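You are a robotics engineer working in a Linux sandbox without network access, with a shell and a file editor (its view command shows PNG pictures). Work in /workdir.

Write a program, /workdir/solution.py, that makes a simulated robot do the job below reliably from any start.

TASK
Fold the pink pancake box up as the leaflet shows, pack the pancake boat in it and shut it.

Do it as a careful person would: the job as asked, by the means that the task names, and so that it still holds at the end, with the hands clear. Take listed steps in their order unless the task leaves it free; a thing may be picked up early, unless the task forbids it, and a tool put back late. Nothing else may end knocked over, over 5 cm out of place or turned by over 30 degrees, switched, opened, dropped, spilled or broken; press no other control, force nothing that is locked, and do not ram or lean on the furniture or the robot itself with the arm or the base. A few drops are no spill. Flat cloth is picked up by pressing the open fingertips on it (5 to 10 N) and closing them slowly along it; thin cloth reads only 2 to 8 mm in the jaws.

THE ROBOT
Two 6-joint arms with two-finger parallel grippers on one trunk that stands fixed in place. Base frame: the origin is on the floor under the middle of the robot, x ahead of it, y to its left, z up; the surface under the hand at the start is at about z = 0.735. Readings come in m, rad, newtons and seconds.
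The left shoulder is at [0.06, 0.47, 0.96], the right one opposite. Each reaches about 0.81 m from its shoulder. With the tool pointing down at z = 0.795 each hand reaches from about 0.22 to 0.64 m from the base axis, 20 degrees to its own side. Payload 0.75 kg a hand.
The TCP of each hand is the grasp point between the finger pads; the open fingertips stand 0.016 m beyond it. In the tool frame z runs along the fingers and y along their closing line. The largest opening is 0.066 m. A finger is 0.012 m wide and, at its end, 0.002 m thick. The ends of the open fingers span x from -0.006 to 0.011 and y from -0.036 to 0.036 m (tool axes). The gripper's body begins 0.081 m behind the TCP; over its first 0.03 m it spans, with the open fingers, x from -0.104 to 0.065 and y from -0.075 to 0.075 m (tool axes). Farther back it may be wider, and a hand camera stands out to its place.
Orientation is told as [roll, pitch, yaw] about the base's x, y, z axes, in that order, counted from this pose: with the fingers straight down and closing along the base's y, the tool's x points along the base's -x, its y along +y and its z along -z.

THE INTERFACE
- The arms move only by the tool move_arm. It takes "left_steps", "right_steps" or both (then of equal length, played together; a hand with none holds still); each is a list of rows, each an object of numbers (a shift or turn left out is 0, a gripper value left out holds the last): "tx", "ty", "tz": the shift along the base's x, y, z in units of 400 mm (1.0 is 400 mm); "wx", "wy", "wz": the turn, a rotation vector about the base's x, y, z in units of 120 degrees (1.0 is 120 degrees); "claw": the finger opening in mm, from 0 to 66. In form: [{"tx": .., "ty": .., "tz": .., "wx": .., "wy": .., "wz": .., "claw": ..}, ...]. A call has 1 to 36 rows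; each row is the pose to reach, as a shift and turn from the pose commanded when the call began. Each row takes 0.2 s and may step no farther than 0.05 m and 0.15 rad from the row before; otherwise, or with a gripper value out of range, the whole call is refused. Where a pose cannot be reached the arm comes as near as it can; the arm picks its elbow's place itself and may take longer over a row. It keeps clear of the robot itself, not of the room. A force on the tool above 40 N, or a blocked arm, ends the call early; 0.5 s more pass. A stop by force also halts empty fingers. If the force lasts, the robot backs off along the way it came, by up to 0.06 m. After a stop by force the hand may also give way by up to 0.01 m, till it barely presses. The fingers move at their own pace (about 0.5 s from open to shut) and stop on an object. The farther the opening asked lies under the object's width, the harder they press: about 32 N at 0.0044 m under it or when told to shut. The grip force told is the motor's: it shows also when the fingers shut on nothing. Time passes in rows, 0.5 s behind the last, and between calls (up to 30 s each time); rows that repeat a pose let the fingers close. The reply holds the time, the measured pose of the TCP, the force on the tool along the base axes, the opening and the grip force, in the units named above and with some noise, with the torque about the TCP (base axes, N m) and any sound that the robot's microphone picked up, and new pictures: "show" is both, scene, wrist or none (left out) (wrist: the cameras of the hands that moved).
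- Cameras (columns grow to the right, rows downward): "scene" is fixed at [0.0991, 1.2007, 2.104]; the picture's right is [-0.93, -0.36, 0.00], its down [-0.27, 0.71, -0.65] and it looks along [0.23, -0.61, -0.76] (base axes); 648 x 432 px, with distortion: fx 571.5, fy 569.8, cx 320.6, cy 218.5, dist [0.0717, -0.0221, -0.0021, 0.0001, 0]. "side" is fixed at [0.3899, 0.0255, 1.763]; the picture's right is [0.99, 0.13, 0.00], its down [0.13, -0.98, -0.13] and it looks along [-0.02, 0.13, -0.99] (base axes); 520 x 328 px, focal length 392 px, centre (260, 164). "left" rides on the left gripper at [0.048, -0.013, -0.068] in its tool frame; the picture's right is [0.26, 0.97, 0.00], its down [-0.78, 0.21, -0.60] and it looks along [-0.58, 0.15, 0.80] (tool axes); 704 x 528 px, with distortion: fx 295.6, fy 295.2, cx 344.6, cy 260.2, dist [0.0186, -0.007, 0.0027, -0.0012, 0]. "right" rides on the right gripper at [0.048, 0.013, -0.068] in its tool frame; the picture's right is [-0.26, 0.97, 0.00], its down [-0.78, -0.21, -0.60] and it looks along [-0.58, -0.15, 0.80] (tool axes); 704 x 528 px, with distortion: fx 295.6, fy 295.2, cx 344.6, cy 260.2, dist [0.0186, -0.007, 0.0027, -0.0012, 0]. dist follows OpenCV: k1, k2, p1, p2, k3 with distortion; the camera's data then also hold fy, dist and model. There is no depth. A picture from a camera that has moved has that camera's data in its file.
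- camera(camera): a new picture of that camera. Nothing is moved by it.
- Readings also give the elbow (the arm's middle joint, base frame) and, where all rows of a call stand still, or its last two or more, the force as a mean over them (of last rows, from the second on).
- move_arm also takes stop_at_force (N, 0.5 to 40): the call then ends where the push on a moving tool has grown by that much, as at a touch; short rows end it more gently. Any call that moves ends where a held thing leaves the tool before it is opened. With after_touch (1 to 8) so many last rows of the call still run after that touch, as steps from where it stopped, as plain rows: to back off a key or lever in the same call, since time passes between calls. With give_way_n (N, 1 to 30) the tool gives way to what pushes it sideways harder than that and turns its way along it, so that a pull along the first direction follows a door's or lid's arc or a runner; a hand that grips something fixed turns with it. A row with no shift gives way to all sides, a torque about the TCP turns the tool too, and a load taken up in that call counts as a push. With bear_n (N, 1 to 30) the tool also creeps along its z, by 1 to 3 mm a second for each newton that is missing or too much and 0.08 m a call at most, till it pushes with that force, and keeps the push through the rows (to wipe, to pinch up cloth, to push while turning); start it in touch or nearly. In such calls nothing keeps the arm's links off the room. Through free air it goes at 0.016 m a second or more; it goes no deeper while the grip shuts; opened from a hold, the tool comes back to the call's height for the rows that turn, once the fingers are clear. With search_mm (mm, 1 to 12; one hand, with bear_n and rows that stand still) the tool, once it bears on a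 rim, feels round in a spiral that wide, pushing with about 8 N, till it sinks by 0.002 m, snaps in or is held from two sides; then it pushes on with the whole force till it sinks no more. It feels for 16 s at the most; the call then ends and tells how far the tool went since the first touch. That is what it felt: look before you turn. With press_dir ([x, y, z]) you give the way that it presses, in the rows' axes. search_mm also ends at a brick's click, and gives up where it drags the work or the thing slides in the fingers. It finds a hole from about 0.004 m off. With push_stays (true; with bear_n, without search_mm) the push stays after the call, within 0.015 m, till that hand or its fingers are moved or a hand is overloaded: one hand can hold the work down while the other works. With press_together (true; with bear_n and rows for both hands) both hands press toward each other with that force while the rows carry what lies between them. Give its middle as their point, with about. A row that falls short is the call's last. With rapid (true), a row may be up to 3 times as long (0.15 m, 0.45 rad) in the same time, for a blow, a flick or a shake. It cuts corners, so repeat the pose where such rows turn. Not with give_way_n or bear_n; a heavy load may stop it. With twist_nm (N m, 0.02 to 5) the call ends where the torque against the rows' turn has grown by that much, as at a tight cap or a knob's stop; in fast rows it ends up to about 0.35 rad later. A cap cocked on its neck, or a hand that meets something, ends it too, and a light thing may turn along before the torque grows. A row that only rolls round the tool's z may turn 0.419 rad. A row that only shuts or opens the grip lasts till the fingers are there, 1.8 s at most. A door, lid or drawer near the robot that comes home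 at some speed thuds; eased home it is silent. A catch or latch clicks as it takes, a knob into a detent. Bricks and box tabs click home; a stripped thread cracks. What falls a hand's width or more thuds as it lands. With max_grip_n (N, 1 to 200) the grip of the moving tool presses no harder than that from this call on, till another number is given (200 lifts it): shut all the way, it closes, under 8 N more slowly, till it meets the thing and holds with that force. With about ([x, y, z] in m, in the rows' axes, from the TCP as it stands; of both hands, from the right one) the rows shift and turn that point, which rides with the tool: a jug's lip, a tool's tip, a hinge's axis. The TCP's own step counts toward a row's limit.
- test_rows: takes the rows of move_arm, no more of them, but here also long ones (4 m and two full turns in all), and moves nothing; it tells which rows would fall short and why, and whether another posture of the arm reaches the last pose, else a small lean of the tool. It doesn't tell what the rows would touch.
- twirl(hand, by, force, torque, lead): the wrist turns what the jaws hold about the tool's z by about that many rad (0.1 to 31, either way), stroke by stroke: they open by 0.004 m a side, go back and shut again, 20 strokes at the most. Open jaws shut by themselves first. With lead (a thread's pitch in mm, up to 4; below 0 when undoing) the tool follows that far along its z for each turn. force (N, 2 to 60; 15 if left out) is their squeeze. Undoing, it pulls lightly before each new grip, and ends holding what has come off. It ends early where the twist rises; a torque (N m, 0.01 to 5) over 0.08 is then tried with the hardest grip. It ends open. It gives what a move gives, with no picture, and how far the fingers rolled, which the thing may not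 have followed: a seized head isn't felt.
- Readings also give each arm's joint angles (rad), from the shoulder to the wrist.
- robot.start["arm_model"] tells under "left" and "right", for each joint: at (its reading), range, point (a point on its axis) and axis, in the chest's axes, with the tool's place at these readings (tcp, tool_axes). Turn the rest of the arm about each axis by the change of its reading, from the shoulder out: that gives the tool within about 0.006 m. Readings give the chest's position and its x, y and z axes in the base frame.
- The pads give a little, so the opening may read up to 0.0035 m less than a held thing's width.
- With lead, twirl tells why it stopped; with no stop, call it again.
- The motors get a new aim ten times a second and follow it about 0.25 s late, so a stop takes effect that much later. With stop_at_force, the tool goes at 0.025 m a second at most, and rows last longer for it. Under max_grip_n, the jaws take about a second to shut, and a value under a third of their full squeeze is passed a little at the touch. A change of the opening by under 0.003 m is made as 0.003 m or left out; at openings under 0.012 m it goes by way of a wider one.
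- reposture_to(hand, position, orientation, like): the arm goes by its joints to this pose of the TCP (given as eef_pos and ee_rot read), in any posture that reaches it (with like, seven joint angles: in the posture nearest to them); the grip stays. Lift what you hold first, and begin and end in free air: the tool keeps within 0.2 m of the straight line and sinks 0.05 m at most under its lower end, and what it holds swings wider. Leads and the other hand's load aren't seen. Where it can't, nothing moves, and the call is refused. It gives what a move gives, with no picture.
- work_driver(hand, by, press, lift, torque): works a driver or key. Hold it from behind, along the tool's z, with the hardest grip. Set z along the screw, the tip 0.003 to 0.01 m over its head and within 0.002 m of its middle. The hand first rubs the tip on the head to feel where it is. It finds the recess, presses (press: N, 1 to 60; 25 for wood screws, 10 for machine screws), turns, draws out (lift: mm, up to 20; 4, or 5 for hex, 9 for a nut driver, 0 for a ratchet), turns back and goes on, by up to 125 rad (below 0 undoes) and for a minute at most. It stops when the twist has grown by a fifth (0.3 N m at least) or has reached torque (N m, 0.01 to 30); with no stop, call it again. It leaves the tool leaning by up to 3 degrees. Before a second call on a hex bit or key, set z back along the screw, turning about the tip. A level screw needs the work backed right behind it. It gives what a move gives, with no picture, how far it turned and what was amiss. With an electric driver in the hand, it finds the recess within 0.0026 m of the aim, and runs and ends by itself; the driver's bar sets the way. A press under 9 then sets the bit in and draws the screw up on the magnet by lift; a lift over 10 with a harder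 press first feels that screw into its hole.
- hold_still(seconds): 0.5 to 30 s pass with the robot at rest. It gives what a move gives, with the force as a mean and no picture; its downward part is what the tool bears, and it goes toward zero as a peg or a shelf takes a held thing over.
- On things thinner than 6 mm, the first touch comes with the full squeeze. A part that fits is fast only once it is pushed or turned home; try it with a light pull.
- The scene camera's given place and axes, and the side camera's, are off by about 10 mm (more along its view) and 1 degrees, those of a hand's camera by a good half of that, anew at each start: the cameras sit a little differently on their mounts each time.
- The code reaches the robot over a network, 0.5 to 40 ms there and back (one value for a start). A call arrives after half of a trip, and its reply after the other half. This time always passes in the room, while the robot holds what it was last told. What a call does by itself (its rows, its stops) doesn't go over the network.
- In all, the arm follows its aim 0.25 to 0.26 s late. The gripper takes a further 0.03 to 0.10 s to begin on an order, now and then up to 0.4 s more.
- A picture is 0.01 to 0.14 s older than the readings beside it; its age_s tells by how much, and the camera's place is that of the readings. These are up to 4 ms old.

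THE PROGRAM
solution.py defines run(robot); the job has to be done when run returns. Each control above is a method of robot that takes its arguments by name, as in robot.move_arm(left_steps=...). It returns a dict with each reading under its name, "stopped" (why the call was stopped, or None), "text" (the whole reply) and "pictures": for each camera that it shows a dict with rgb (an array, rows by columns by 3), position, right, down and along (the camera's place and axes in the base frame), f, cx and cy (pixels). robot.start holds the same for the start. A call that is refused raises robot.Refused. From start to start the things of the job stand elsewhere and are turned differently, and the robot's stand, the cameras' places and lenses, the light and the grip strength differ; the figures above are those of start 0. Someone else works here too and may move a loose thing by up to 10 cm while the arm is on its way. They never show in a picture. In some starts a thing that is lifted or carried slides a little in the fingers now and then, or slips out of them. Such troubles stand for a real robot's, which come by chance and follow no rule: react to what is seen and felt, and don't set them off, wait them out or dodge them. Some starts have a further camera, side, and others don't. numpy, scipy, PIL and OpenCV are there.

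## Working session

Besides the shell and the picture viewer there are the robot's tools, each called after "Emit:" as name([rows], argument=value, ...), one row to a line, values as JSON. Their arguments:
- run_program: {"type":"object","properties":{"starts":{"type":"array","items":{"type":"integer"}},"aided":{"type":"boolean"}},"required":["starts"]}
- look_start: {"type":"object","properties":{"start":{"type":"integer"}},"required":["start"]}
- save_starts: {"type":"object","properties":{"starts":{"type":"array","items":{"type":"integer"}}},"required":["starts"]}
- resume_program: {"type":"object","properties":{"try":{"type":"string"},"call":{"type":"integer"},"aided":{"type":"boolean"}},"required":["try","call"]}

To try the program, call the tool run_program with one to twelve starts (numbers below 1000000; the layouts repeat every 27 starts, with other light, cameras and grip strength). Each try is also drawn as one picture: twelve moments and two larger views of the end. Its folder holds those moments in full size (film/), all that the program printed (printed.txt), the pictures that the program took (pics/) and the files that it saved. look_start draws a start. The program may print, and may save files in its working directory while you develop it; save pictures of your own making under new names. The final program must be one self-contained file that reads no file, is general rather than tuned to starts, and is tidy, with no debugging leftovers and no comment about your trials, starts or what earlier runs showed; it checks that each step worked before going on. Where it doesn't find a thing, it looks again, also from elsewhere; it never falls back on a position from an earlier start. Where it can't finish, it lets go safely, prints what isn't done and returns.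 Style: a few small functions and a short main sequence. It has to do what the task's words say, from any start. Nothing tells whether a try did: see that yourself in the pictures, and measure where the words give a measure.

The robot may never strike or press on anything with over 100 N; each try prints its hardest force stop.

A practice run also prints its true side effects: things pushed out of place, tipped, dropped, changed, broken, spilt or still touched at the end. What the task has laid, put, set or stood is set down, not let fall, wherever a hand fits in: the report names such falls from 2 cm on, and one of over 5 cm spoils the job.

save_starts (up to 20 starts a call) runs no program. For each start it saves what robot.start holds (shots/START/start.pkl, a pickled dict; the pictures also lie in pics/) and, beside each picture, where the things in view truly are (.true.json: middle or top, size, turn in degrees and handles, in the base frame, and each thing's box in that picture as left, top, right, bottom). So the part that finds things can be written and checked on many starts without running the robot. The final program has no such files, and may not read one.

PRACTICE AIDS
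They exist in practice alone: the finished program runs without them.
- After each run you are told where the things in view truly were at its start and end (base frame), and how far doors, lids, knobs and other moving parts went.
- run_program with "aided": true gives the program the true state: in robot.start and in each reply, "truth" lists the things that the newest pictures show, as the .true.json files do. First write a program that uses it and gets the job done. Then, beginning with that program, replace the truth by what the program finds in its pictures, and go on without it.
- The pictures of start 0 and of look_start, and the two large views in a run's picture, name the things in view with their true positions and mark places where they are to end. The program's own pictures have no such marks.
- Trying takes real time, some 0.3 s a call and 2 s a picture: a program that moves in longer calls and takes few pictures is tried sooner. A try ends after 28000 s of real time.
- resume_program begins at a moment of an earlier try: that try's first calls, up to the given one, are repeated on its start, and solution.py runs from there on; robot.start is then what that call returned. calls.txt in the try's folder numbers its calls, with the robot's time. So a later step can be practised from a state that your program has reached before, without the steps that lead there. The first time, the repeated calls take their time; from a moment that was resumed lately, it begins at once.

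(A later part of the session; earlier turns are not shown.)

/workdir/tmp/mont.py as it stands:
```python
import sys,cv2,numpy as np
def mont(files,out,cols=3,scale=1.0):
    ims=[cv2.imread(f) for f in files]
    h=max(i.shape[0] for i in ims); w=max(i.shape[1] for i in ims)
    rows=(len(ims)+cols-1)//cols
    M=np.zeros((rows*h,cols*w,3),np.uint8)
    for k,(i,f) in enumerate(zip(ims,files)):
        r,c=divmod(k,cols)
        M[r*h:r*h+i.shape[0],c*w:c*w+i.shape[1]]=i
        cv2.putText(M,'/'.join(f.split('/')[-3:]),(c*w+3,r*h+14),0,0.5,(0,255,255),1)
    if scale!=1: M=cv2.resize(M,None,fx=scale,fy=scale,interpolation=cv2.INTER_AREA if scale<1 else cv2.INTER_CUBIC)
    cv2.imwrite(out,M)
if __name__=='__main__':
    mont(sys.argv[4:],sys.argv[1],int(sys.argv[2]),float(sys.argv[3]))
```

```bash
cd /workdir && cat src/vision.py src/fold.py
```

```text
# ---------------------------------------------------------------- pictures

CARD = 3.0
RIM = [[(-116.8, 10.5), (-116.8, 95)], [(-115, 95), (-113, 124), (-99, 149.5), (-65, 149.5)],
       [(-56, 163), (-53, 218.5), (-43, 218.5)], [(-19, 218.5), (19, 218.5)], [(43, 218.5), (53, 218.5), (56, 163)],
       [(65, 149.5), (99, 149.5), (113, 124), (114.5, 104)],
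       [(128, 107), (142, 119), (168, 135.5), (207.5, 135.5), (225, 87)],
       [(233, 82.5), (260, 82.5), (272, 79.4), (280.4, 71), (283.5, 59.5), (283.5, 0)],
       [(20, 89), (42, 89)], [(-42, 89), (-20, 89)], [(42, 93.5), (20, 93.5)], [(-20, 93.5), (-42, 93.5)]]


def camera_pose(picture):
    axes = np.transpose([picture["right"], picture["down"], picture["along"]])
    return frame(Rotation.from_matrix(axes).as_matrix(), picture["position"])


def project(picture, camera, points):
    p = apply(inv(camera), points)
    depth = np.maximum(p[..., 2], 1e-3)
    x, y = np.clip(p[..., 0] / depth, -2, 2), np.clip(p[..., 1] / depth, -2, 2)
    k1, k2, p1, p2, k3 = picture.get("dist", np.zeros(5))
    r = x * x + y * y
    g = 1 + r * (k1 + r * (k2 + r * k3))
    return np.stack([picture["f"] * (x * g + 2 * p1 * x * y + p2 * (r + 2 * x * x)) + picture["cx"],
                     picture.get("fy", picture["f"]) * (y * g + p1 * (r + 2 * y * y) + 2 * p2 * x * y) + picture["cy"]], -1)


def smooth(picture):
    if "smooth" not in picture:
        picture["smooth"] = cv2.GaussianBlur(picture["rgb"].astype(np.float32), (0, 0), 0.8) + 8
    return picture["smooth"]


def is_pink(rgb):
    return (rgb[..., 2] > 0.8 * rgb[..., 1]) & (rgb[..., 0] > 1.1 * rgb[..., 1]) & (rgb[..., 0] > 80)


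def blank_edges(step=6):
    """Points on the flat blank's outline, with the way along it and the way out of it."""
    rows = []
    for line in RIM:
        for a, b in zip(np.array(line[:-1]), np.array(line[1:])):
            n, t = max(1, int(np.linalg.norm(b - a) / step)), unit(b - a)
            for k in range(n):
                u, v = a + (b - a) * (k + 0.5) / n
                rows += [[[u, s * v, CARD], [t[0], s * t[1], 0], [-t[1], s * t[0], 0]] for s in (1, -1)]
    return np.array(rows) * MM


def finger_edges(width):
    """The same for the fingers as the hand camera sees them, about the point between the tips."""
    rows, w = [], width / MM / 2 - 0.2
    for s in (1, -1):
        for k in np.linspace(4, 35, 10):
            rows.append([[4.9 + 0.202 * k, s * (w + 2.3 + 0.433 * k), -k], [0.202, s * 0.433, -1], [1, s, 0]])
            rows.append([[-4.9 - 0.359 * k, s * (w + 0.099 * k), -k], [-0.359, s * 0.099, -1], [-1, -s, 0]])
        rows += [[[x, s * w, 0], [1, 0, 0], [0, -s, 1]] for x in np.linspace(-3, 3, 6)]
    return np.array(rows) * MM


def card_step(inside, outside):
    return (inside[..., 2] - outside[..., 2]) * is_pink(inside) * (outside[..., 0] > 70)


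def finger_step(inside, outside):
    return (outside[..., 0] - inside[..., 0]) * (inside.max(-1) < 130)


def match_edges(picture, camera, edges, reach, contrast):
    """Search across each expected edge; gives the edge points that show, their pixels and normals."""
    image, points = smooth(picture), edges[:, 0]
    at = project(picture, camera, points)
    along = project(picture, camera, points + edges[:, 1]) - at
    normal = unit(np.stack([along[:, 1], -along[:, 0]], 1) + 1e-9)
    normal *= np.sign(np.sum(normal * (project(picture, camera, points + edges[:, 2]) - at), 1))[:, None]
    offsets = np.arange(-reach - 3, reach + 3.1, 0.5)
    line = at[:, None] + normal[:, None] * offsets[:, None]
    colours = np.stack([map_coordinates(image[..., k], [line[..., 1], line[..., 0]], order=1, cval=np.nan) for k in range(3)], -1)
    slope = np.abs(colours[:, 5:-7] - colours[:, 7:-5]).max(-1)
    score = np.nan_to_num(slope * (contrast(colours[:, :-12], colours[:, 12:]) > 15))
    best, rows = np.clip(score.argmax(1), 1, score.shape[1] - 2), np.arange(len(points))
    a, b, c = (slope[rows, best + k] for k in (-1, 0, 1))
    shift = offsets[6:-6][best] + np.clip(0.25 * (a - c) / np.minimum(a - 2 * b + c, -1e-6), -0.5, 0.5)
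    seen = (score[rows, best] > 4) & np.isfinite(shift)
    return points[seen], (at + normal * shift[:, None])[seen], normal[seen]


def misfit(picture, camera, match):
    points, pixels, normals = match
    return np.sum((project(picture, camera, points) - pixels) * normals, 1)


def fit_edges(residual, x, spread, reach):
    """Robust least squares; `spread` is how far each unknown may lie from zero."""
    count = len(residual(x))
    scale = max(0.4, reach / 6)

    def cost(x):
        r = residual(x) / scale
        return np.r_[np.sign(r) * np.sqrt(np.log1p(r * r)) * 0.5, x / spread]
    return least_squares(cost, x, x_scale=spread, max_nfev=12).x if count else x


class Calibration:
    """Finds an arm's joint zeros, camera seat and place beside the flat blank."""
    SPREAD = np.r_[[0.03] * 2, 0.1, [0.03] * 3, [0.002, 0.01, 0.01, 0.03, 0.03, 0.04], [0.008] * 3, [0.005] * 3]

    def __init__(self, arm):
        self.arm, self.base, self.mount = arm, arm.base, arm.mount
        self.x, self.views = np.r_[np.zeros(6), arm.zero, np.zeros(6)], []

    def unpack(self, x):
        return twist(x[:6]) @ self.base, x[6:12], self.mount @ twist(x[12:])

    def residual(self, x):
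        base, zero, mount = self.unpack(x)
        parts = []
        for picture, q, card, fingers in self.views:
            parts.append(misfit(picture, base @ self.arm.chain(q + zero)[0] @ mount, card))
            parts.append(misfit(picture, mount, fingers))
        return np.concatenate(parts)

    def add(self, picture):
        arm, edges = self.arm, blank_edges()
        self.views.append(None)
        for reach in (40, 25, 15, 8, 4, 3) if len(self.views) < 3 else (15, 6, 3):
            self.views[-1] = (picture, arm.q, match_edges(picture, arm.pose() @ arm.mount, edges, reach, card_step),
                              match_edges(picture, arm.mount, finger_edges(arm.width), min(reach, 25), finger_step))
            self.x = fit_edges(self.residual, self.x, self.SPREAD, reach)
            arm.base, arm.zero, arm.mount = self.unpack(self.x)
        arm.goal = arm.pose()
        miss = np.abs(misfit(picture, arm.pose() @ arm.mount, self.views[-1][2]))
        return np.sum(miss < 1), len(miss), np.sum(np.abs(misfit(picture, arm.mount, self.views[-1][3])) < 1)


VIEWS = [(20, 120, 150, 0, 20, 130), (0, 130, 90, -60, 25, 90), (20, 110, 110, -110, 10, 60), (-30, 150, 60, -40, 35, 100),
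         (30, 120, 100, 10, 35, 60), (-20, 110, 130, -20, 25, 170), (60, 120, 110, -140, 30, 110), (10, 110, 70, -70, 0, 0)]


def mirrored(arm, u, v, z, spin=0, lean=0, toward=0):
    """A pose given for the left hand, or its mirror image for the right one."""
    return hand(u, arm.side * v, z, arm.side * spin, lean, arm.side * toward)


def calibrate(rig):
    fits = [Calibration(arm) for arm in rig.arms]
    for view in VIEWS:
        rig.move({arm: [mirrored(arm, *view)] for arm in rig.arms})
        for fit in fits:
            fit.add(rig.look(fit.arm.name))




# ---------------------------------------------------------------- folding

UP = np.array([0.0, 0.0, 1.0])


def heading(angle):
    return np.array([np.cos(np.radians(angle)), np.sin(np.radians(angle)), 0])


class Crease:
    """A level crease through (u, v); its flap reaches `length` mm toward the heading `out`."""

    def __init__(self, u, v, out, length, stiffness, spin=0):
        self.point, self.out, self.length, self.stiffness, self.spin = np.array([u, v, 1.0]), out, length, stiffness, spin
        self.way = heading(out)

    def along(self, angle):
        return self.way * np.cos(np.radians(angle)) + UP * np.sin(np.radians(angle))

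    def spring(self, radius, angle):
        """The force that holds the flap at this angle."""
        return self.stiffness / MM * min(np.radians(angle), 0.42 * np.radians(angle) + 0.1) / radius * self.along(angle + 90)

    def pad(self, radius, angle, lean, claw):
        """Pose with the tip of the outer finger on the flap."""
        pose = hand(*(self.point + radius * self.along(angle)), self.spin, lean, self.out)
        return finger(pose, np.sign(pose[:3, 1] @ self.way), claw)


def raised(pose, height):
    return frame(p=[0, 0, height * MM]) @ pose


def lifted(pose, height):
    return raised(pose, max(0, height - pose[2, 3] / MM))


def placed(rig, waypoints):
    """Waypoints given in the box's frame, in the frame that the arms work in."""
    return [(rig.box @ pose, rig.box[:3, :3] @ push, claw) for pose, push, claw in map(at, waypoints)]


def spin_of(arm, pose):
    return (arm.side * np.degrees(np.arctan2(-pose[0, 1], pose[1, 1])) + 241) % 360 - 241


def travel(rig, arm, pose, claw, height=85):
    """Go over the walls to a pose, rolling the way that the wrist allows."""
    pose = rig.box @ pose
    A, B = lifted(arm.goal, height), lifted(pose, height)
    turn = arm.side * np.radians(spin_of(arm, B) - spin_of(arm, A))
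    half = [frame(rotation(UP * turn / 2) @ A[:3, :3], (A[:3, 3] + B[:3, 3]) / 2)] if abs(turn) > 2 else []
    rig.move({arm: [A, *half, at(B, claw=claw), pose]})
    rig.settle([arm])


def hold(rig, arm, pose, force=16, claw=0):
    """Pin the card to the table."""
    travel(rig, arm, raised(pose, 6), claw)
    rig.move({arm: placed(rig, [pose, at(pose, -force * UP)])}, speed=4)


def hold_floor(rig, arm, u=14):
    hold(rig, arm, mirrored(arm, u, 20, 4, 0, 30, 90), 22)


def leave(rig, arm, height=85):
    rig.move({arm: [arm.goal, lifted(arm.goal, height)]}, free=False)


def work(rig, arm, waypoints, speed):
    """Work on the card with one hand while the other braces against its pushes."""
    path = trace(arm, placed(rig, waypoints), speed)
    other = rig.other(arm)
    aims = {arm: arm.lead(path)}
    if other.push[2] < -5:
        aims[other] = other.lead([(other.goal, np.r_[-0.7 * push[:2], other.push[2]], other.claw) for _, push, _ in path])
    return rig.play(aims)


def prise(rig, arm, crease, top=42, force=8, claw=50):
    """Bear on a flap's cut edge with one fingertip and lift it until the crease takes a set."""
    reach = crease.length

    def bear(angle):
        push = -force * crease.along(angle) + min(1.5, angle / 12) * crease.along(angle + 90)
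        return at(crease.pad(reach - 1, angle, 5, claw), push)
    outside = crease.pad(reach + 3, 0, 5, claw)
    travel(rig, arm, raised(outside, 6), claw)
    work(rig, arm, [at(raised(outside, -1), -3 * UP), at(raised(crease.pad(reach - 1, 0, 5, claw), -1), -2 * UP - 3 * crease.way)] + [bear(a) for a in np.arange(0, top + 1, 3)] + [bear(top)] * 5, 2)
    state(rig,'  prised',['side'],both=True)
    work(rig, arm, [crease.pad(reach + 1, top, 5, claw), crease.pad(reach + 9, top - 5, 10, claw)], 4)


def overfold(rig, arm, crease, top, seconds, claw=64, lean=10):
    """Reach under a raised flap and lay it over."""
    reach, radius = crease.length, crease.length - 11
    path = [at(crease.pad(reach + 9, 20, lean, claw), claw=claw), crease.pad(reach + 6, 5, lean, claw), crease.pad(reach - 5, 6, lean, claw)]
    arc = [at(crease.pad(radius, a, lean + a / 12, claw), crease.spring(radius, a)) for a in np.r_[np.arange(20, top, 12), top]]
    work(rig, arm, path + arc, 6)
    state(rig,'  over',['side'],both=True)
    rig.robot.hold_still(seconds=seconds)
    back = [crease.pad(radius, a, lean + a / 12, claw) for a in np.arange(top - 15, 60, -15)] + [crease.pad(reach + 20, 65, lean, claw)]
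    work(rig, arm, back, 10)


def ear_grip(arm, wall, lean, h, s):
    return hand(*apply(hinge([0, -1, 0], np.array([59, 0, 1.5]), np.radians(wall)), [59 + h, 95 * arm.side, 1.5 + s]), 0, lean, 0)


def lift_front(rig, arm):
    """Rock the blank on its back crease, slip a finger under the front wall and bend that up."""
    other, back, front = rig.other(arm), Crease(59, 20 * -arm.side, 0, 58, 0.5), Crease(-59, 76 * arm.side, 180, 58, 0.5)

    def rocker(angle):
        return hand(*(back.point + 48 * back.along(angle) + 2.5 * UP), 0, 30, 90 * other.side)

    def ramp(angle, out=0):
        pose = hand(*(front.point + 46 * front.along(angle) + [0, out * arm.side, 0]), 0, 48, 90 * arm.side)
        return finger(pose, arm.side, 64)
    travel(rig, arm, ramp(4, 90), 64)
    travel(rig, other, rocker(48), 0)
    work(rig, other, [rocker(21)], 4)
    state(rig,'  rocked',['side'])
    work(rig, arm, [ramp(4)], 10)
    state(rig,'  under',['side'])
    work(rig, other, [rocker(45)], 5)
    hold_floor(rig, other)
    work(rig, arm, [at(ramp(a), front.spring(46, a)) for a in range(5, 46, 5)], 4)
    state(rig,'  lifted',['side'],both=True)
    rig.robot.hold_still(seconds=3)
    work(rig, arm, [ramp(30), ramp(15), ramp(15, 90)], 10)


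def about(axis, point, angle):
    return hinge(axis, np.array(point) * MM, np.radians(angle))


def hold_front(rig, arm):
    """Pinch the front wall and keep it leaning out a little, so that its ears swing clear of the floor."""
    pose = mirrored(arm, -59, 52, 32, -90, 28, 90)
    travel(rig, arm, pose @ frame(p=[0, 0, -0.045]), 36)
    work(rig, arm, [pose], 10)
    rig.grip(arm, 0)
    work(rig, arm, [at(about([0, 1, 0], [-59, 0, 1.5], -8) @ pose, -10 * UP)], 3)


def let_go(rig, arm, claw=36, back=50):
    """Open and draw the fingers back along themselves."""
    rig.move({arm: [arm.goal, at(arm.goal, claw=claw), arm.goal, arm.goal @ frame(p=[0, 0, -back * MM])]}, speed=12, free=False)


def turn_front_ear(rig, arm, width=10):
    """Lead the ear round with the inner finger, then squeeze it against the wall."""
    tilt = about([0, 1, 0], [-59, 0, 1.5], -7)

    def peg(angle, claw):
        u, v = np.array([-59, 95]) + 32 * heading(90 - angle)[:2]
        return at(tilt @ mirrored(arm, u - claw / 2, v - 4, 34, -90, np.interp(angle, [-60, 90], [10, 28]), 90), claw=claw)
    travel(rig, arm, peg(-95, 0)[0], 0)
    work(rig, arm, [peg(a, np.clip(a + 30, 0, 48)) for a in range(-80, 41, 20)], 6)
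    state(rig,'  led',['side'],both=True)
    work(rig, arm, [peg(a, 48) for a in range(60, 121, 20)], 6)
    state(rig,'  led',['side'])
    work(rig, arm, [peg(135, 30), peg(150, 20), peg(165, width)], 3)
    state(rig,'  squeezed',['side'],both=True)
    rig.robot.hold_still(seconds=7)
    work(rig, arm, [peg(150, 24), peg(120, 44), peg(95, 50), peg(65, 50)], 8)
    leave(rig, arm)


def raise_back(rig, arm, rest=28):
    """Take the back wall by its ear, stand it up and bear down on it."""
    def grip(angle):
        return about([0, -1, 0], [59, 0, 1.5], angle - 90) @ mirrored(arm, 19, 95, 31.5, -180, 38, 180)
    travel(rig, arm, grip(rest), 36, 90)
    rig.grip(arm, 0)
    state(rig,'  pinched',['side'],both=True)
    work(rig, arm, [at(grip(a), -np.interp(a, [30, 60, 90], [4, 13, 17]) * UP) for a in np.linspace(rest, 90, 9)], 4)


def upright(arm, v, z, lean, claw):
    """Hand pose for the side flap with the inner fingertip at (v, z); the camera keeps off the lid."""
    pose = about([0, 1, 0], [-25, 0, z], -14) @ mirrored(arm, -25, v, z, 0, lean, 90)
    return at(finger(pose, -arm.side, claw), claw=claw)


def lift_side(rig, arm):
    prise(rig, arm, Crease(-10, 160 * arm.side, 90 * arm.side, 58.5, 0.06))
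    state(rig,'  free',['side'])
    side = Crease(-10, 98.2 * arm.side, 90 * arm.side, 120, 0.13)
    path = [at(side.pad(135, 8, 30, 50), claw=50), side.pad(128, 2, 30, 50), side.pad(110, 2, 30, 50)]
    work(rig, arm, path + [at(side.pad(np.interp(a, [0, 60], [110, 92]), a, 35, 50), side.spring(100, a)) for a in range(8, 65, 8)], 6)
    state(rig,'  lifted',['side'],both=True)
    rig.robot.hold_still(seconds=3)
    work(rig, arm, [side.pad(95, 45, 35, 50), side.pad(100, 25, 35, 50), side.pad(150, 20, 35, 50)], 10)
    state(rig,'  free',['side'])


ROLL = [(175, 66, 50, 66), (150, 78, 55, 66), (125, 90, 55, 66), (98, 95, 55, 66), (75, 97, 55, 66), (58, 88, 50, 66),
        (50, 72, 38, 63.5), (48, 60, 26, 58), (54, 48, 12, 47), (61, 38, 3, 39), (66, 27, 0, 34), (68, 20, 0, 32), (71, 14, 0, 29)]


def roll_side(rig, arm):
    """Stand the outer wall up, roll the inner wall down over the ears and press its tabs home."""
    work(rig, arm, [upright(arm, 215, 66, 50, 66)], 15)
    rig.settle([arm])
    work(rig, arm, [upright(arm, *step) for step in ROLL], 5)
    state(rig,'  rolled %.1f'%(arm.width/MM),['side'],both=True)
    work(rig, arm, [upright(arm, 82, 14, 0, 18), upright(arm, 88, 14, 0, 12)], 3)
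    rig.grip(arm, 0)
    state(rig,'  squeezed %.1f'%(arm.width/MM),['side'])
    work(rig, arm, [at(upright(arm, 94, 14, 0, 0)[0], -4 * UP)], 2)
    rig.grip(arm, 0, max_grip_n=7)
    rig.robot.hold_still(seconds=1)
    state(rig,'  light %.1f'%(arm.width/MM),['side'])
    rig.grip(arm, 14, max_grip_n=200)
    let_go(rig, arm, 24, 58)
    state(rig,'  free',['side'])
    top = upright(arm, 92.5, 61, 0, 0)[0]
    travel(rig, arm, raised(top, 7), 0, 70)
    work(rig, arm, [at(top, -15 * UP)], 2)
    state(rig,'  pressed',['side'])
    work(rig, arm, [top, raised(top, 15)], 5)


def hold_side(rig, arm):
    """Pinch a finished side wall and bear down on it."""
    pose = upright(arm, 95, 25, 0, 0)[0]
    travel(rig, arm, pose @ frame(p=[0, 0, -0.045]), 30, 70)
    work(rig, arm, [pose], 10)
    rig.grip(arm, 0)
    work(rig, arm, [at(pose, -15 * UP)], 3)
```

```bash
cd /workdir && cat src/lid.py src/drag.py src/dev.py src/exp.py
```

```text
# ---------------------------------------------------------------- boat and lid

def lid_frame(angle):
    """Turns what is given for the upright lid to where it is when shut by `angle`."""
    return about([0, -1, 0], [59, 0, 59.6], angle)


def set_lid_back(rig, arm):
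    """Bend the lid back so that the hand has room over the box."""
    def touch(angle):
        return mirrored(arm, *apply(lid_frame(angle), np.array([52, 50, 163]) * MM) / MM, 0, 28, 170)
    travel(rig, arm, touch(12), 0, 150)
    work(rig, arm, [touch(-10), touch(-25), at(touch(-45), [2, 0, -1])], 6)
    state(rig,'  back',['side'],both=True)
    rig.robot.hold_still(seconds=5)
    work(rig, arm, [touch(-15), touch(12)], 10)


def pack(rig, arm, boat):
    yaw = np.degrees(np.arctan2(boat[1, 0], boat[0, 0])) % 180
    grip = hand(*boat[:2, 3] / MM, 10, yaw)
    travel(rig, arm, inv(rig.box) @ raised(grip, 40), 66, 110)
    rig.move({arm: [grip]}, speed=8)
    rig.settle([arm])
    rig.grip(arm, 0, max_grip_n=5)
    rig.robot.hold_still(seconds=1)
    state(rig,'  gripped %.1f %.1f'%(arm.width/MM,rig.reply[arm.name+'_gripper_force']),[arm.name],both=True)
    rig.move({arm: [raised(grip, 85)]}, speed=12)
    state(rig,'  lifted %.1f'%(arm.width/MM),[arm.name])
    say([t for t in rig.reply_look['truth'] if 'boat' in t['name']])
    down = hand(13, -5, 18.5, 90, 12, 180)
    rig.move({arm: placed(rig, [hand(-10, -265, 100, 90, 12, 180), hand(3, -5, 100, 90, 12, 180), raised(down, 45)])}, speed=15)
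    rig.settle([arm])
    state(rig,'  over %.1f'%(arm.width/MM),[arm.name,'side'])
    rig.move({arm: placed(rig, [down])}, speed=5)
    rig.settle([arm])
    state(rig,'  down %.1f'%(arm.width/MM),[arm.name,'side','scene'])
    say([t for t in rig.reply_look['truth'] if 'boat' in t['name']])
    rig.grip(arm, 58, max_grip_n=200)
    rig.move({arm: placed(rig, [raised(down, 25), hand(0, -5, 100, 90, 12, 180), hand(-40, -150, 110, 90, 12, 180)])}, speed=12)


def hold_rim(rig, arm):
    """Bear down on the top of a side wall, clear of the lid and its wings."""
    pose = mirrored(arm, 10, 94.5, 62, 0, 38, 90)
    travel(rig, arm, raised(pose, 6), 0, 90)
    rig.move({arm: placed(rig, [pose, at(pose, [0, -2 * arm.side, -16])])}, speed=4)


def straddle(corner, first, second, near, far, along, tilt):
    """Waypoint with one fingertip on each of two panels that leave a crease at `corner` in the ways `first` and `second`.

    The tips lie `near` and `far` mm from the crease, and the wrist is tilted from over the crease toward `along`."""
    tips = [corner + a * d + 1.5 * unit(a * (a @ b) - b) for a, b, d in ((first, second, near), (second, first, far))]
    y, middle = unit(tips[1] - tips[0]), (tips[0] + tips[1]) / 2
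    out = unit(corner - middle - y * (y @ (corner - middle)))
    z = -out * np.cos(np.radians(tilt)) - along * np.sin(np.radians(tilt))
    y = y * -np.sign(np.cross(y, z)[2])
    return frame(np.transpose([np.cross(y, z), y, z]), middle * MM), min(66, np.linalg.norm(tips[1] - tips[0]))


def both(rig, waypoints, speed):
    """Lead the hands along mirrored ways, so that their pushes on the box cancel."""
    return rig.move({arm: placed(rig, waypoints(arm)) for arm in rig.arms}, speed=speed, free=False)


def tuck_wings(rig, lid):
    """Pinch both wings, swing them in and lower the lid until the side walls hold them."""
    def pinch(arm, angle, lid):
        return lid_frame(lid) @ about(arm.side * UP, [59, 86.9 * arm.side, 0], angle) @ mirrored(arm, 59, 114, 139, -90, 12, 90)
    back = frame(p=[0, 0, -0.03])
    for arm in rig.arms:
        travel(rig, arm, pinch(arm, 0, lid) @ back, 60, 170)
    both(rig, lambda arm: [pinch(arm, 0, lid), at(pinch(arm, 0, lid), claw=0), pinch(arm, 0, lid)], 10)
    state(rig,'  pinched %.1f %.1f'%(rig.left.width/MM,rig.right.width/MM),['side'],both=True)
    both(rig, lambda arm: [at(pinch(arm, a, np.interp(a, [0, 60], [lid, 0])), -4 * UP) for a in np.linspace(0, 91, 7)], 8)
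    state(rig,'  swung',['side'],both=True)
    both(rig, lambda arm: [at(pinch(arm, 91, a), -4 * UP) for a in range(5, 31, 5)], 6)
    state(rig,'  entered',['side'],both=True)
    both(rig, lambda arm: [at(pinch(arm, 91, a), -4 * UP) for a in range(35, 56, 5)], 6)
    state(rig,'  lowered',['side','scene'],both=True)
    rig.robot.hold_still(seconds=4)

    def away(arm):
        pose, out = pinch(arm, 91, 55), frame(p=[0, 0.012 * arm.side, 0])
        return [at(pose, claw=14), pose, out @ pose @ back, frame(p=[0, 0.07 * arm.side, 0]) @ pose @ back]
    both(rig, away, 10)


def crease_tuck(rig, arm, lid):
    """Pinch the tuck flap from the side and bend it over."""
    def pinch(angle, lid):
        return lid_frame(lid) @ about([0, -1, 0], [59, 0, 174.3], angle) @ mirrored(arm, 59, 70, 200, 90, 90, 90)
    back = frame(p=[0, 0, -0.045])
    rig.move({arm: placed(rig, [mirrored(arm, -40, 180, 130, 20, 10, 90), at(pinch(0, lid) @ back, claw=50)])})
    rig.settle([arm])
    work(rig, arm, [pinch(0, lid)], 10)
    rig.grip(arm, 0)
    state(rig,'  pinched %.1f'%(arm.width/MM),['side'])
    work(rig, arm, [pinch(a, np.interp(a, [0, 45], [lid, 42])) for a in np.linspace(0, 88, 7)], 8)
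    state(rig,'  bent',['side','scene'],both=True)
    rig.robot.hold_still(seconds=6)
    work(rig, arm, [pinch(70, 42), pinch(52, 42)], 8)
    let_go(rig, arm, 16, 45)
    rig.move({arm: placed(rig, [mirrored(arm, -30, 150, 190, -20, 30, 90)])})


def shut(rig, arm, peak=120):
    """Take lid and tuck flap between the fingers, lower the flap behind the front wall and press the lid home."""
    def astride(lid, tuck, near, far, force=0):
        pose, claw = straddle(np.array([59, 20 * arm.side, 174.3]), np.array([-np.sin(np.radians(tuck)), 0, np.cos(np.radians(tuck))]), -UP, near, far, heading(90 * arm.side), 25)
        return at(lid_frame(lid) @ pose, -force * UP, claw)

    def peg(lid, tuck, lean, claw, force=0):
        spot = apply(lid_frame(lid) @ about([0, -1, 0], [59, 0, 174.3], tuck), np.array([60.5, 20 * arm.side, 174.3 + 38]) * MM)
        pose = frame(p=spot) @ about([0, 1, 0], [0, 0, 0], lean) @ mirrored(arm, 0, 0, 0, -90, 25, 90)
        return at(finger(pose, -np.sign(pose[0, 1]), claw), -force * UP, claw)
    pose, _, claw = peg(38, 25, 10, 66)
    travel(rig, arm, pose, claw, 190)
    work(rig, arm, [astride(42, 50, 38, 25), astride(43, 70, 38, 28, 4), astride(45, 85, 38, 30, 6)], 5)
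    state(rig,'  pegged',['side','scene'])
    work(rig, arm, [astride(46, 100, 38, 30, 6), astride(47, peak, 36, 30, 6)], 4)
    state(rig,'  squeezed %.1f'%(arm.width/MM),['side','scene'])
    work(rig, arm, [astride(a, peak, 36, 30, 5) for a in np.linspace(52, 72, 4)], 8)
    state(rig,'  lowered',['side','scene'])
    work(rig, arm, [astride(73, 112, 30, 30, 4), astride(74, 104, 22, 28, 3), astride(75, 85, 18, 28, 3)], 5)
    state(rig,'  eased',['side','scene'])

    def press(lid, force):
        pose = frame(p=apply(lid_frame(lid), np.array([61, 20 * arm.side, 146]) * MM)) @ about([0, 1, 0], [0, 0, 0], -8) @ mirrored(arm, 0, 0, 0, -90, 20, 90)
        return at(finger(pose, np.sign(pose[0, 1]), 60), -force * UP, 60)
    work(rig, arm, [press(76, 3), press(90, 5), press(90, 12)], 4)
    state(rig,'  pressed',['side','scene'])
    rig.robot.hold_still(seconds=10)
    leave(rig, arm, 120)
def drag(rig, goal, force=6):
    spots={a:mirrored(a,0,125,4,0,25,90) for a in rig.arms}
    rig.move({a:[lifted(a.goal,85),at(lifted(rig.box@p,85),claw=0),raised(rig.box@p,6)] for a,p in spots.items()})
    paths={}
    for a,p in spots.items():
        A,B=rig.box@p,goal@p; pull=0.45*force*unit(gap(A,B)[0])-force*UP
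        paths[a]=[A,at(A,-force*UP),at(A,pull)]+[at(blend(rig.box,goal,k)@p,pull) for k in np.linspace(0,1,12)]+[at(B,-force*UP),B,raised(B,4)]
    rig.move(paths,speed=8,free=False)
    rig.move({a:[lifted(a.goal,85)] for a in rig.arms})
import pickle, os, time
np.set_printoptions(suppress=True, linewidth=170)
SHORT={'left':'L','right':'R','front':'f','back':'b','wall':'W','outer':'o','inner':'i','top':'t','ear':'E','lid':'lid','wing':'wing','tuck':'tuck','flap':''}
def true_box(truth):
    T={t['name']:t for t in truth}
    b=T.get('pink pancake box')
    if b is None: return None
    yaw=np.radians(b['yaw']+90)
    ys=[]
    for n,s in(('left outer wall',0),('right outer wall',np.pi),('front wall',-np.pi/2),('back wall',np.pi/2)):
        t=T.get('pink pancake box '+n)
        if t: ys.append((np.arctan2(t['axis'][1],t['axis'][0])+s-yaw+np.pi)%(2*np.pi)-np.pi)
    if ys: yaw+=np.mean(ys)
    return flat(b['centre'][0],b['centre'][1],yaw,b['centre'][2]-.001)
def state(rig,tag='',cams=(),both=False):
    truth={}
    for t in rig.reply.get('truth',[]): truth[t['name']]=t
    for c in cams:
        rig.look(c)
        for t in rig.reply_look.get('truth',[]): truth[t['name']]=t
    s=''
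    B=true_box(truth.values())
    if B is not None:
        B=inv(rig.W)@B; rig.true=B; s+='box %s %.1f t%s '%((B[:3,3]/MM).round().astype(int),np.degrees(np.arctan2(B[1,0],B[0,0])),truth['pink pancake box']['tilt'])
    rig.angles={''.join(SHORT[w] for w in n.split()[3:]):t['now'] for n,t in truth.items() if 'now' in t and n.startswith('pink')}
    s+=' '.join('%s=%.0f'%kv for kv in sorted(rig.angles.items()) if abs(kv[1])>.7)
    for a in rig.arms:
        with open('wrench.pkl','ab') as f: pickle.dump((a.name,a.aim,a.q,a.way,a.force,rig.reply[a.name+'_wrist_torque']),f)
        if both or a.name+'_steps' in rig.last: s+=' | %s tip %s err %s F %s'%(a.name[0],(a.pose()[:3,3]/MM).round().astype(int),(gap(a.goal,a.pose())[0]/MM).round().astype(int),a.force.round().astype(int))
    c=clearance(rig.left.pose(),rig.right.pose()); s+=' CLEAR %d'%c if c<15 else ''
    extra=[l for l in rig.reply['text'].split('\n') if any(w in l for w in('stopped in','reach'))]
    say('#%d'%rig.robot.n,tag,' '.join(s.replace('[ ','[').split()).replace('[ ','['),*extra)
def say(*a):
    with open('log.txt','a') as f: f.write(' '.join(map(str,a))+'\n')
class Spy:
    def __init__(s,robot,n=0): s.r=robot; s.start=robot.start; s.n=n; s.Refused=robot.Refused; s.rig=None
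    def __getattr__(s,k):
        f=getattr(s.r,k)
        def g(**kw):
            r=f(**kw); s.n+=1
            for l in r['text'].split('\n'):
                if any(w in l for w in('sound','heard','click','thud','microphone','crack')): say('#%d'%s.n,'SOUND',l[:200])
            if s.rig is not None and k=='move_arm': s.rig.last=kw
            return r
        return g
def save(rig,name):
    robot=rig.robot; rig.robot=None; rl=rig.__dict__.pop('reply_look',None)
    d=dict(n=robot.n,arms=[a.__dict__ for a in rig.arms],extra={k:v for k,v in rig.__dict__.items() if k not in('arms','left','right','robot','reply')})
    pickle.dump(d,open(name+'.pkl','wb')); rig.robot=robot; say('SAVED',name,'call',robot.n)
def restore(robot,path):
    d=pickle.load(open('/workdir/runs/'+path+'.pkl','rb'))
    rig=Rig.__new__(Rig); rig.robot=Spy(robot,d['n']); rig.robot.rig=rig; rig.reply=robot.start
    rig.arms=rig.left,rig.right=Arm.__new__(Arm),Arm.__new__(Arm)
    for a,v in zip(rig.arms,d['arms']): a.__dict__.update(dict(trim=np.zeros(6),push=np.zeros(3)),**{k:x for k,x in v.items() if k not in('lag','doubt')})
    rig.__dict__.update(d['extra'])
    for a in rig.arms: a.__dict__.setdefault('claw',0. if a.width<.004 else round(a.width/MM))
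    return rig
def begin(robot):
    rig=Rig(Spy(robot)); rig.robot.rig=rig; rig.last={}
    rig.W=true_box(robot.start['truth'])
    for a in rig.arms: a.base=inv(rig.W); rig.sync(a,a.q)
    return rig


def locate(rig,tag=''):
    state(rig,tag,['side']); rig.box=rig.true.copy(); rig.box[2,3]=0
PARTS=[((-38,-75,-125),(12,75,-90)),((-107,-21,-150),(-38,21,-105)),((12,-25,-110),(62,25,-75)),((-35,-30,-220),(25,30,-125)),((-25,-45,-90),(18,45,-55))]
def clearance(A,B):
    d=[]
    g=np.concatenate([np.stack(np.meshgrid(*[np.linspace(a,b,6) for a,b in zip(lo,hi)]),-1).reshape(-1,3) for lo,hi in PARTS])*MM
    for P,Q in((A,B),(B,A)):
        p=apply(inv(Q)@P,g)/MM
        for lo,hi in PARTS:
            o=np.maximum(np.array(lo)-p,p-np.array(hi)); d.append(np.where(o.max(1)>0,np.linalg.norm(np.maximum(o,0),axis=1),o.max(1)).min())
    return min(d)
def run(robot):
    rig=restore(robot,'039_start10/packed'); L,R=rig.arms
    locate(rig)
    tuck_wings(rig,-17); locate(rig,'free')
    save(rig,'wings')
    travel(rig,R,mirrored(R,0,170,110,0,38,90),0,110)
    hold_rim(rig,R); locate(rig,'held')
    crease_tuck(rig,L,rig.angles.get('lid',50)); locate(rig,'free')
    save(rig,'tuck')
    shut(rig,L); leave(rig,R,120); locate(rig,'free')
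    rig.robot.hold_still(seconds=10); state(rig,'later',['side','scene'])
```

```bash
cd /workdir && sed -n '/^def fold_back_ear/,$p' runs/041_start37/solution.py && ls runs | tail -60 && cat mk.sh lg.sh lp.sh && ls tmp
```

```text
def fold_back_ear(rig, arm):
    other, s = rig.other(arm), arm.side
    rig.move({arm: placed(rig, [mirrored(arm, 60, 170, 85)])})
    hold(rig, other, finger(hand(82, -s * 68, 3.3), s, 56), claw=56)
    ear = Crease(82, s * 95, s * 90, 54.5, 0.06)
    prise(rig, arm, ear)
    state(rig,'free',['side'])
    overfold(rig, arm, ear, 166, 8, 50, 25)
    state(rig,'free',['side'])
    leave(rig, other)


def bend_back(rig, arm):
    other = rig.other(arm)
    rig.move({arm: placed(rig, [mirrored(arm, 60, 170, 95)])})
    hold(rig, other, mirrored(other, -10, 30, 4, 0, 30, 90))
    travel(rig, arm, ear_grip(arm, 0, 28, 30, 35), 30)
    rig.grip(arm, 0)
    wall = Crease(59, 0, 0, 58, 0.5)
    work(rig, arm, [at(ear_grip(arm, a, 28 - a, 30, 35), 0.6 * np.linalg.norm(wall.spring(46, a + 12)) * wall.along(a + 140)) for a in range(9, 73, 9)], 5)
    state(rig,'wall',['side'])
    rig.robot.hold_still(seconds=6)
    work(rig, arm, [ear_grip(arm, a, 28 - a, 30, 35) for a in (60, 50, 40)], 6)
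    let_go(rig, arm, 30, 45)
    leave(rig, other)


def run(robot):
    rig=begin(robot); L,R=rig.arms
    calibrate(rig); locate(rig,'cal')
    try:
        for arm in (R,L): fold_back_ear(rig,arm); locate(rig)
        bend_back(rig,L); locate(rig,'free')
    except Unfinished as e: say(e)
003_start0
004_start22
004_start8
004_start9
005_start0
006_start10
007_start10
008_start10
009_start10
010_start10
011_start10
012_start10
013_start10
014_start10
015_start10
016_start10
016_start22
016_start8
017_start10
018_start10
019_start10
020_start10
021_start10
022_start10
023_start10
024_start10
025_start10
026_start10
027_start10
028_start10
029_start10
030_start10
031_start10
032_start10
033_start10
034_start10
035_start10
036_start10
037_start10
038_start10
039_start10
040_start10
041_start23
041_start25
041_start37
041_start64
041_start8
042_start10
043_start10
#!/bin/sh
cd /workdir/src; cat "$@" > ../solution.py; python3 -m py_compile ../solution.py
#!/bin/sh
# lg.sh [regex of angles to hide] [grep]
cd /workdir/runs; n=$(ls -d */ | tail -1 | cut -c1-3); for d in ${n}_*; do echo $d; sed -E "s/ ($1)=-?[0-9]+//g" $d/log.txt | grep -E "${2:-.}"; done
#!/bin/bash
# lp.sh n cols scale : montage of last n pictures of the newest run
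cd /workdir/runs; d=$(ls -dt */ | head -1); python3 ../tmp/mont.py ../tmp/a.png ${2:-2} ${3:-0.8} $(ls $d/pics/*.png | tail -${1:-4})
T002.npy
a.png
b.png
cam.py
dry.py
f1.py
f2.py
fit.py
k1.pkl
k1.py
k2.py
k3.py
l1.py
l2.py
l3.py
l4.py
l5.py
l6.py
lay.py
mont.py
off.py
plot.py
r1.py
t.py
t1.py
top.py
```

```bash
cd /workdir && cat tmp/dry.py tmp/off.py tmp/cam.py; ls shots/10 shots/10/pics; nproc; free -g
```

```text
"""Dry run: a fake robot that follows the aims exactly; checks reach, limits and hand clearance."""
import sys,pickle,os
os.chdir('/workdir/tmp')
exec(open('/workdir/solution.py').read())
class Fake:
    Refused=Exception
    def __init__(s): s.start=pickle.load(open('/workdir/shots/10/start.pkl','rb'))
    def hold_still(s,**k): return {'text':''}
worst=[99]
def play(self,aims,**o):
    n=max(len(a) for a in aims.values())
    for i in range(n):
        for arm,a in aims.items():
            arm.aim=a[min(i,len(a)-1)][0]; arm.q=arm.aim-arm.lag(arm.aim)-arm.trim
        if i%2==0: worst[0]=min(worst[0],clearance(self.left.pose(),self.right.pose()))
    for arm,a in aims.items():
        r=arm.rows(a); P=np.array([[x[k] for k in('tx','ty','tz')] for x in r])*.4
        if len(P)>1 and np.linalg.norm(np.diff(P,axis=0),axis=1).max()>.05: print('LONG ROW')
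    self.robot.n+=1
    return True
Rig.play=play
def state(rig,tag='',cams=(),both=False):
    rig.angles={}; rig.true=rig.box
    print(tag,'clear %d'%worst[0],*[np.degrees(a.q).round().astype(int) for a in rig.arms]); worst[0]=99
def save(rig,name): pass
def say(*a): print(*a)
_restore=restore
def restore(robot,path):
    rig=_restore(robot,path)
    if os.environ.get('BOX'): rig.box=flat(*eval(os.environ['BOX']))
    return rig
run(Fake())
import sys,pickle
sys.path.insert(0,'/workdir')
src=''.join(open('/workdir/src/'+f).read() for f in ('core.py','vision.py','fold.py','lid.py','dev.py'))
exec(src)
start=pickle.load(open('/workdir/shots/10/start.pkl','rb'))
L,R=Arm('left',start),Arm('right',start)
def ik(arm,pose,box=flat(.355,0,0,.735)):
    q=arm.q0.copy(); q[:]=[-arm.side*.95,0.5,0.9,0,1.7,-arm.side*.95]
    A=arm.chain(q)[0]; B=box@pose
    for k in np.linspace(0,1,12):
        q=arm.solve(blend(A,B,k),q)
        if q is None: return None
    return q
def show(arm,pose,tag='',**k):
    q=ik(arm,pose,**k)
    if q is None: print(tag,'UNREACHABLE'); return
    bad=(q<arm.limits[:,0]+.03)|(q>arm.limits[:,1]-.03)
    print(tag,np.degrees(q).round().astype(int),'LIMIT' if bad.any() else '')
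import json,cv2,numpy as np
from scipy.spatial.transform import Rotation as Rot
def load(f):
    d=json.load(open(f.replace('.png','.json'))); d['rgb']=cv2.imread(f)[:,:,::-1].copy()
    return d
def campose(d):
    R=np.array([d['right'],d['down'],d['along']]).T
    U,_,V=np.linalg.svd(R); T=np.eye(4); T[:3,:3]=U@V; T[:3,3]=d['position']; return T
def proj(d,T,P):
    Q=(np.asarray(P,float)-T[:3,3])@T[:3,:3]
    x,y=Q[...,0]/Q[...,2],Q[...,1]/Q[...,2]
    k1,k2,p1,p2,k3=d.get('dist',[0]*5)
    r2=x*x+y*y; g=1+k1*r2+k2*r2*r2+k3*r2**3
    xd=x*g+2*p1*x*y+p2*(r2+2*x*x); yd=y*g+p1*(r2+2*y*y)+2*p2*x*y
    return np.stack([d['f']*xd+d['cx'],d.get('fy',d['f'])*yd+d['cy']],-1)
def rectify(d,T,z=0.003,res=3,ur=(-130,300),vr=(-235,235)):
    u=np.arange(ur[1],ur[0],-1/res)/1e3; v=np.arange(vr[1],vr[0],-1/res)/1e3
    P=np.stack([*np.meshgrid(u,v,indexing='ij'),np.full((len(u),len(v)),z)],-1)
    m=proj(d,T,P).astype(np.float32)
    im=cv2.remap(d['rgb'],m[...,0],m[...,1],cv2.INTER_CUBIC)
    return im
def grid(im,res,ur,vr,step=20):
    im=im.copy()
    for u in range(int(np.ceil(ur[0]/step))*step,ur[1],step):
        r=int((ur[1]-u)*res); im[r,::4]=(0,0,255); cv2.putText(im,str(u),(0,r),0,.4,(255,255,0))
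    for v in range(int(np.ceil(vr[0]/step))*step,vr[1],step):
        c=min(int((vr[1]-v)*res),im.shape[1]-1); im[::4,c]=(0,0,255); cv2.putText(im,str(v),(c,10),0,.4,(255,255,0))
    return im
shots/10:
pics
start.pkl

shots/10/pics:
000_left.json
000_left.png
000_left.true.json
000_right.json
000_right.png
000_right.true.json
000_scene.json
000_scene.png
000_scene.true.json
000_side.json
000_side.png
000_side.true.json
2
               total        used        free      shared  buff/cache   available
Mem:               3           0           3           0           0           3
Swap:              0           0           0
```

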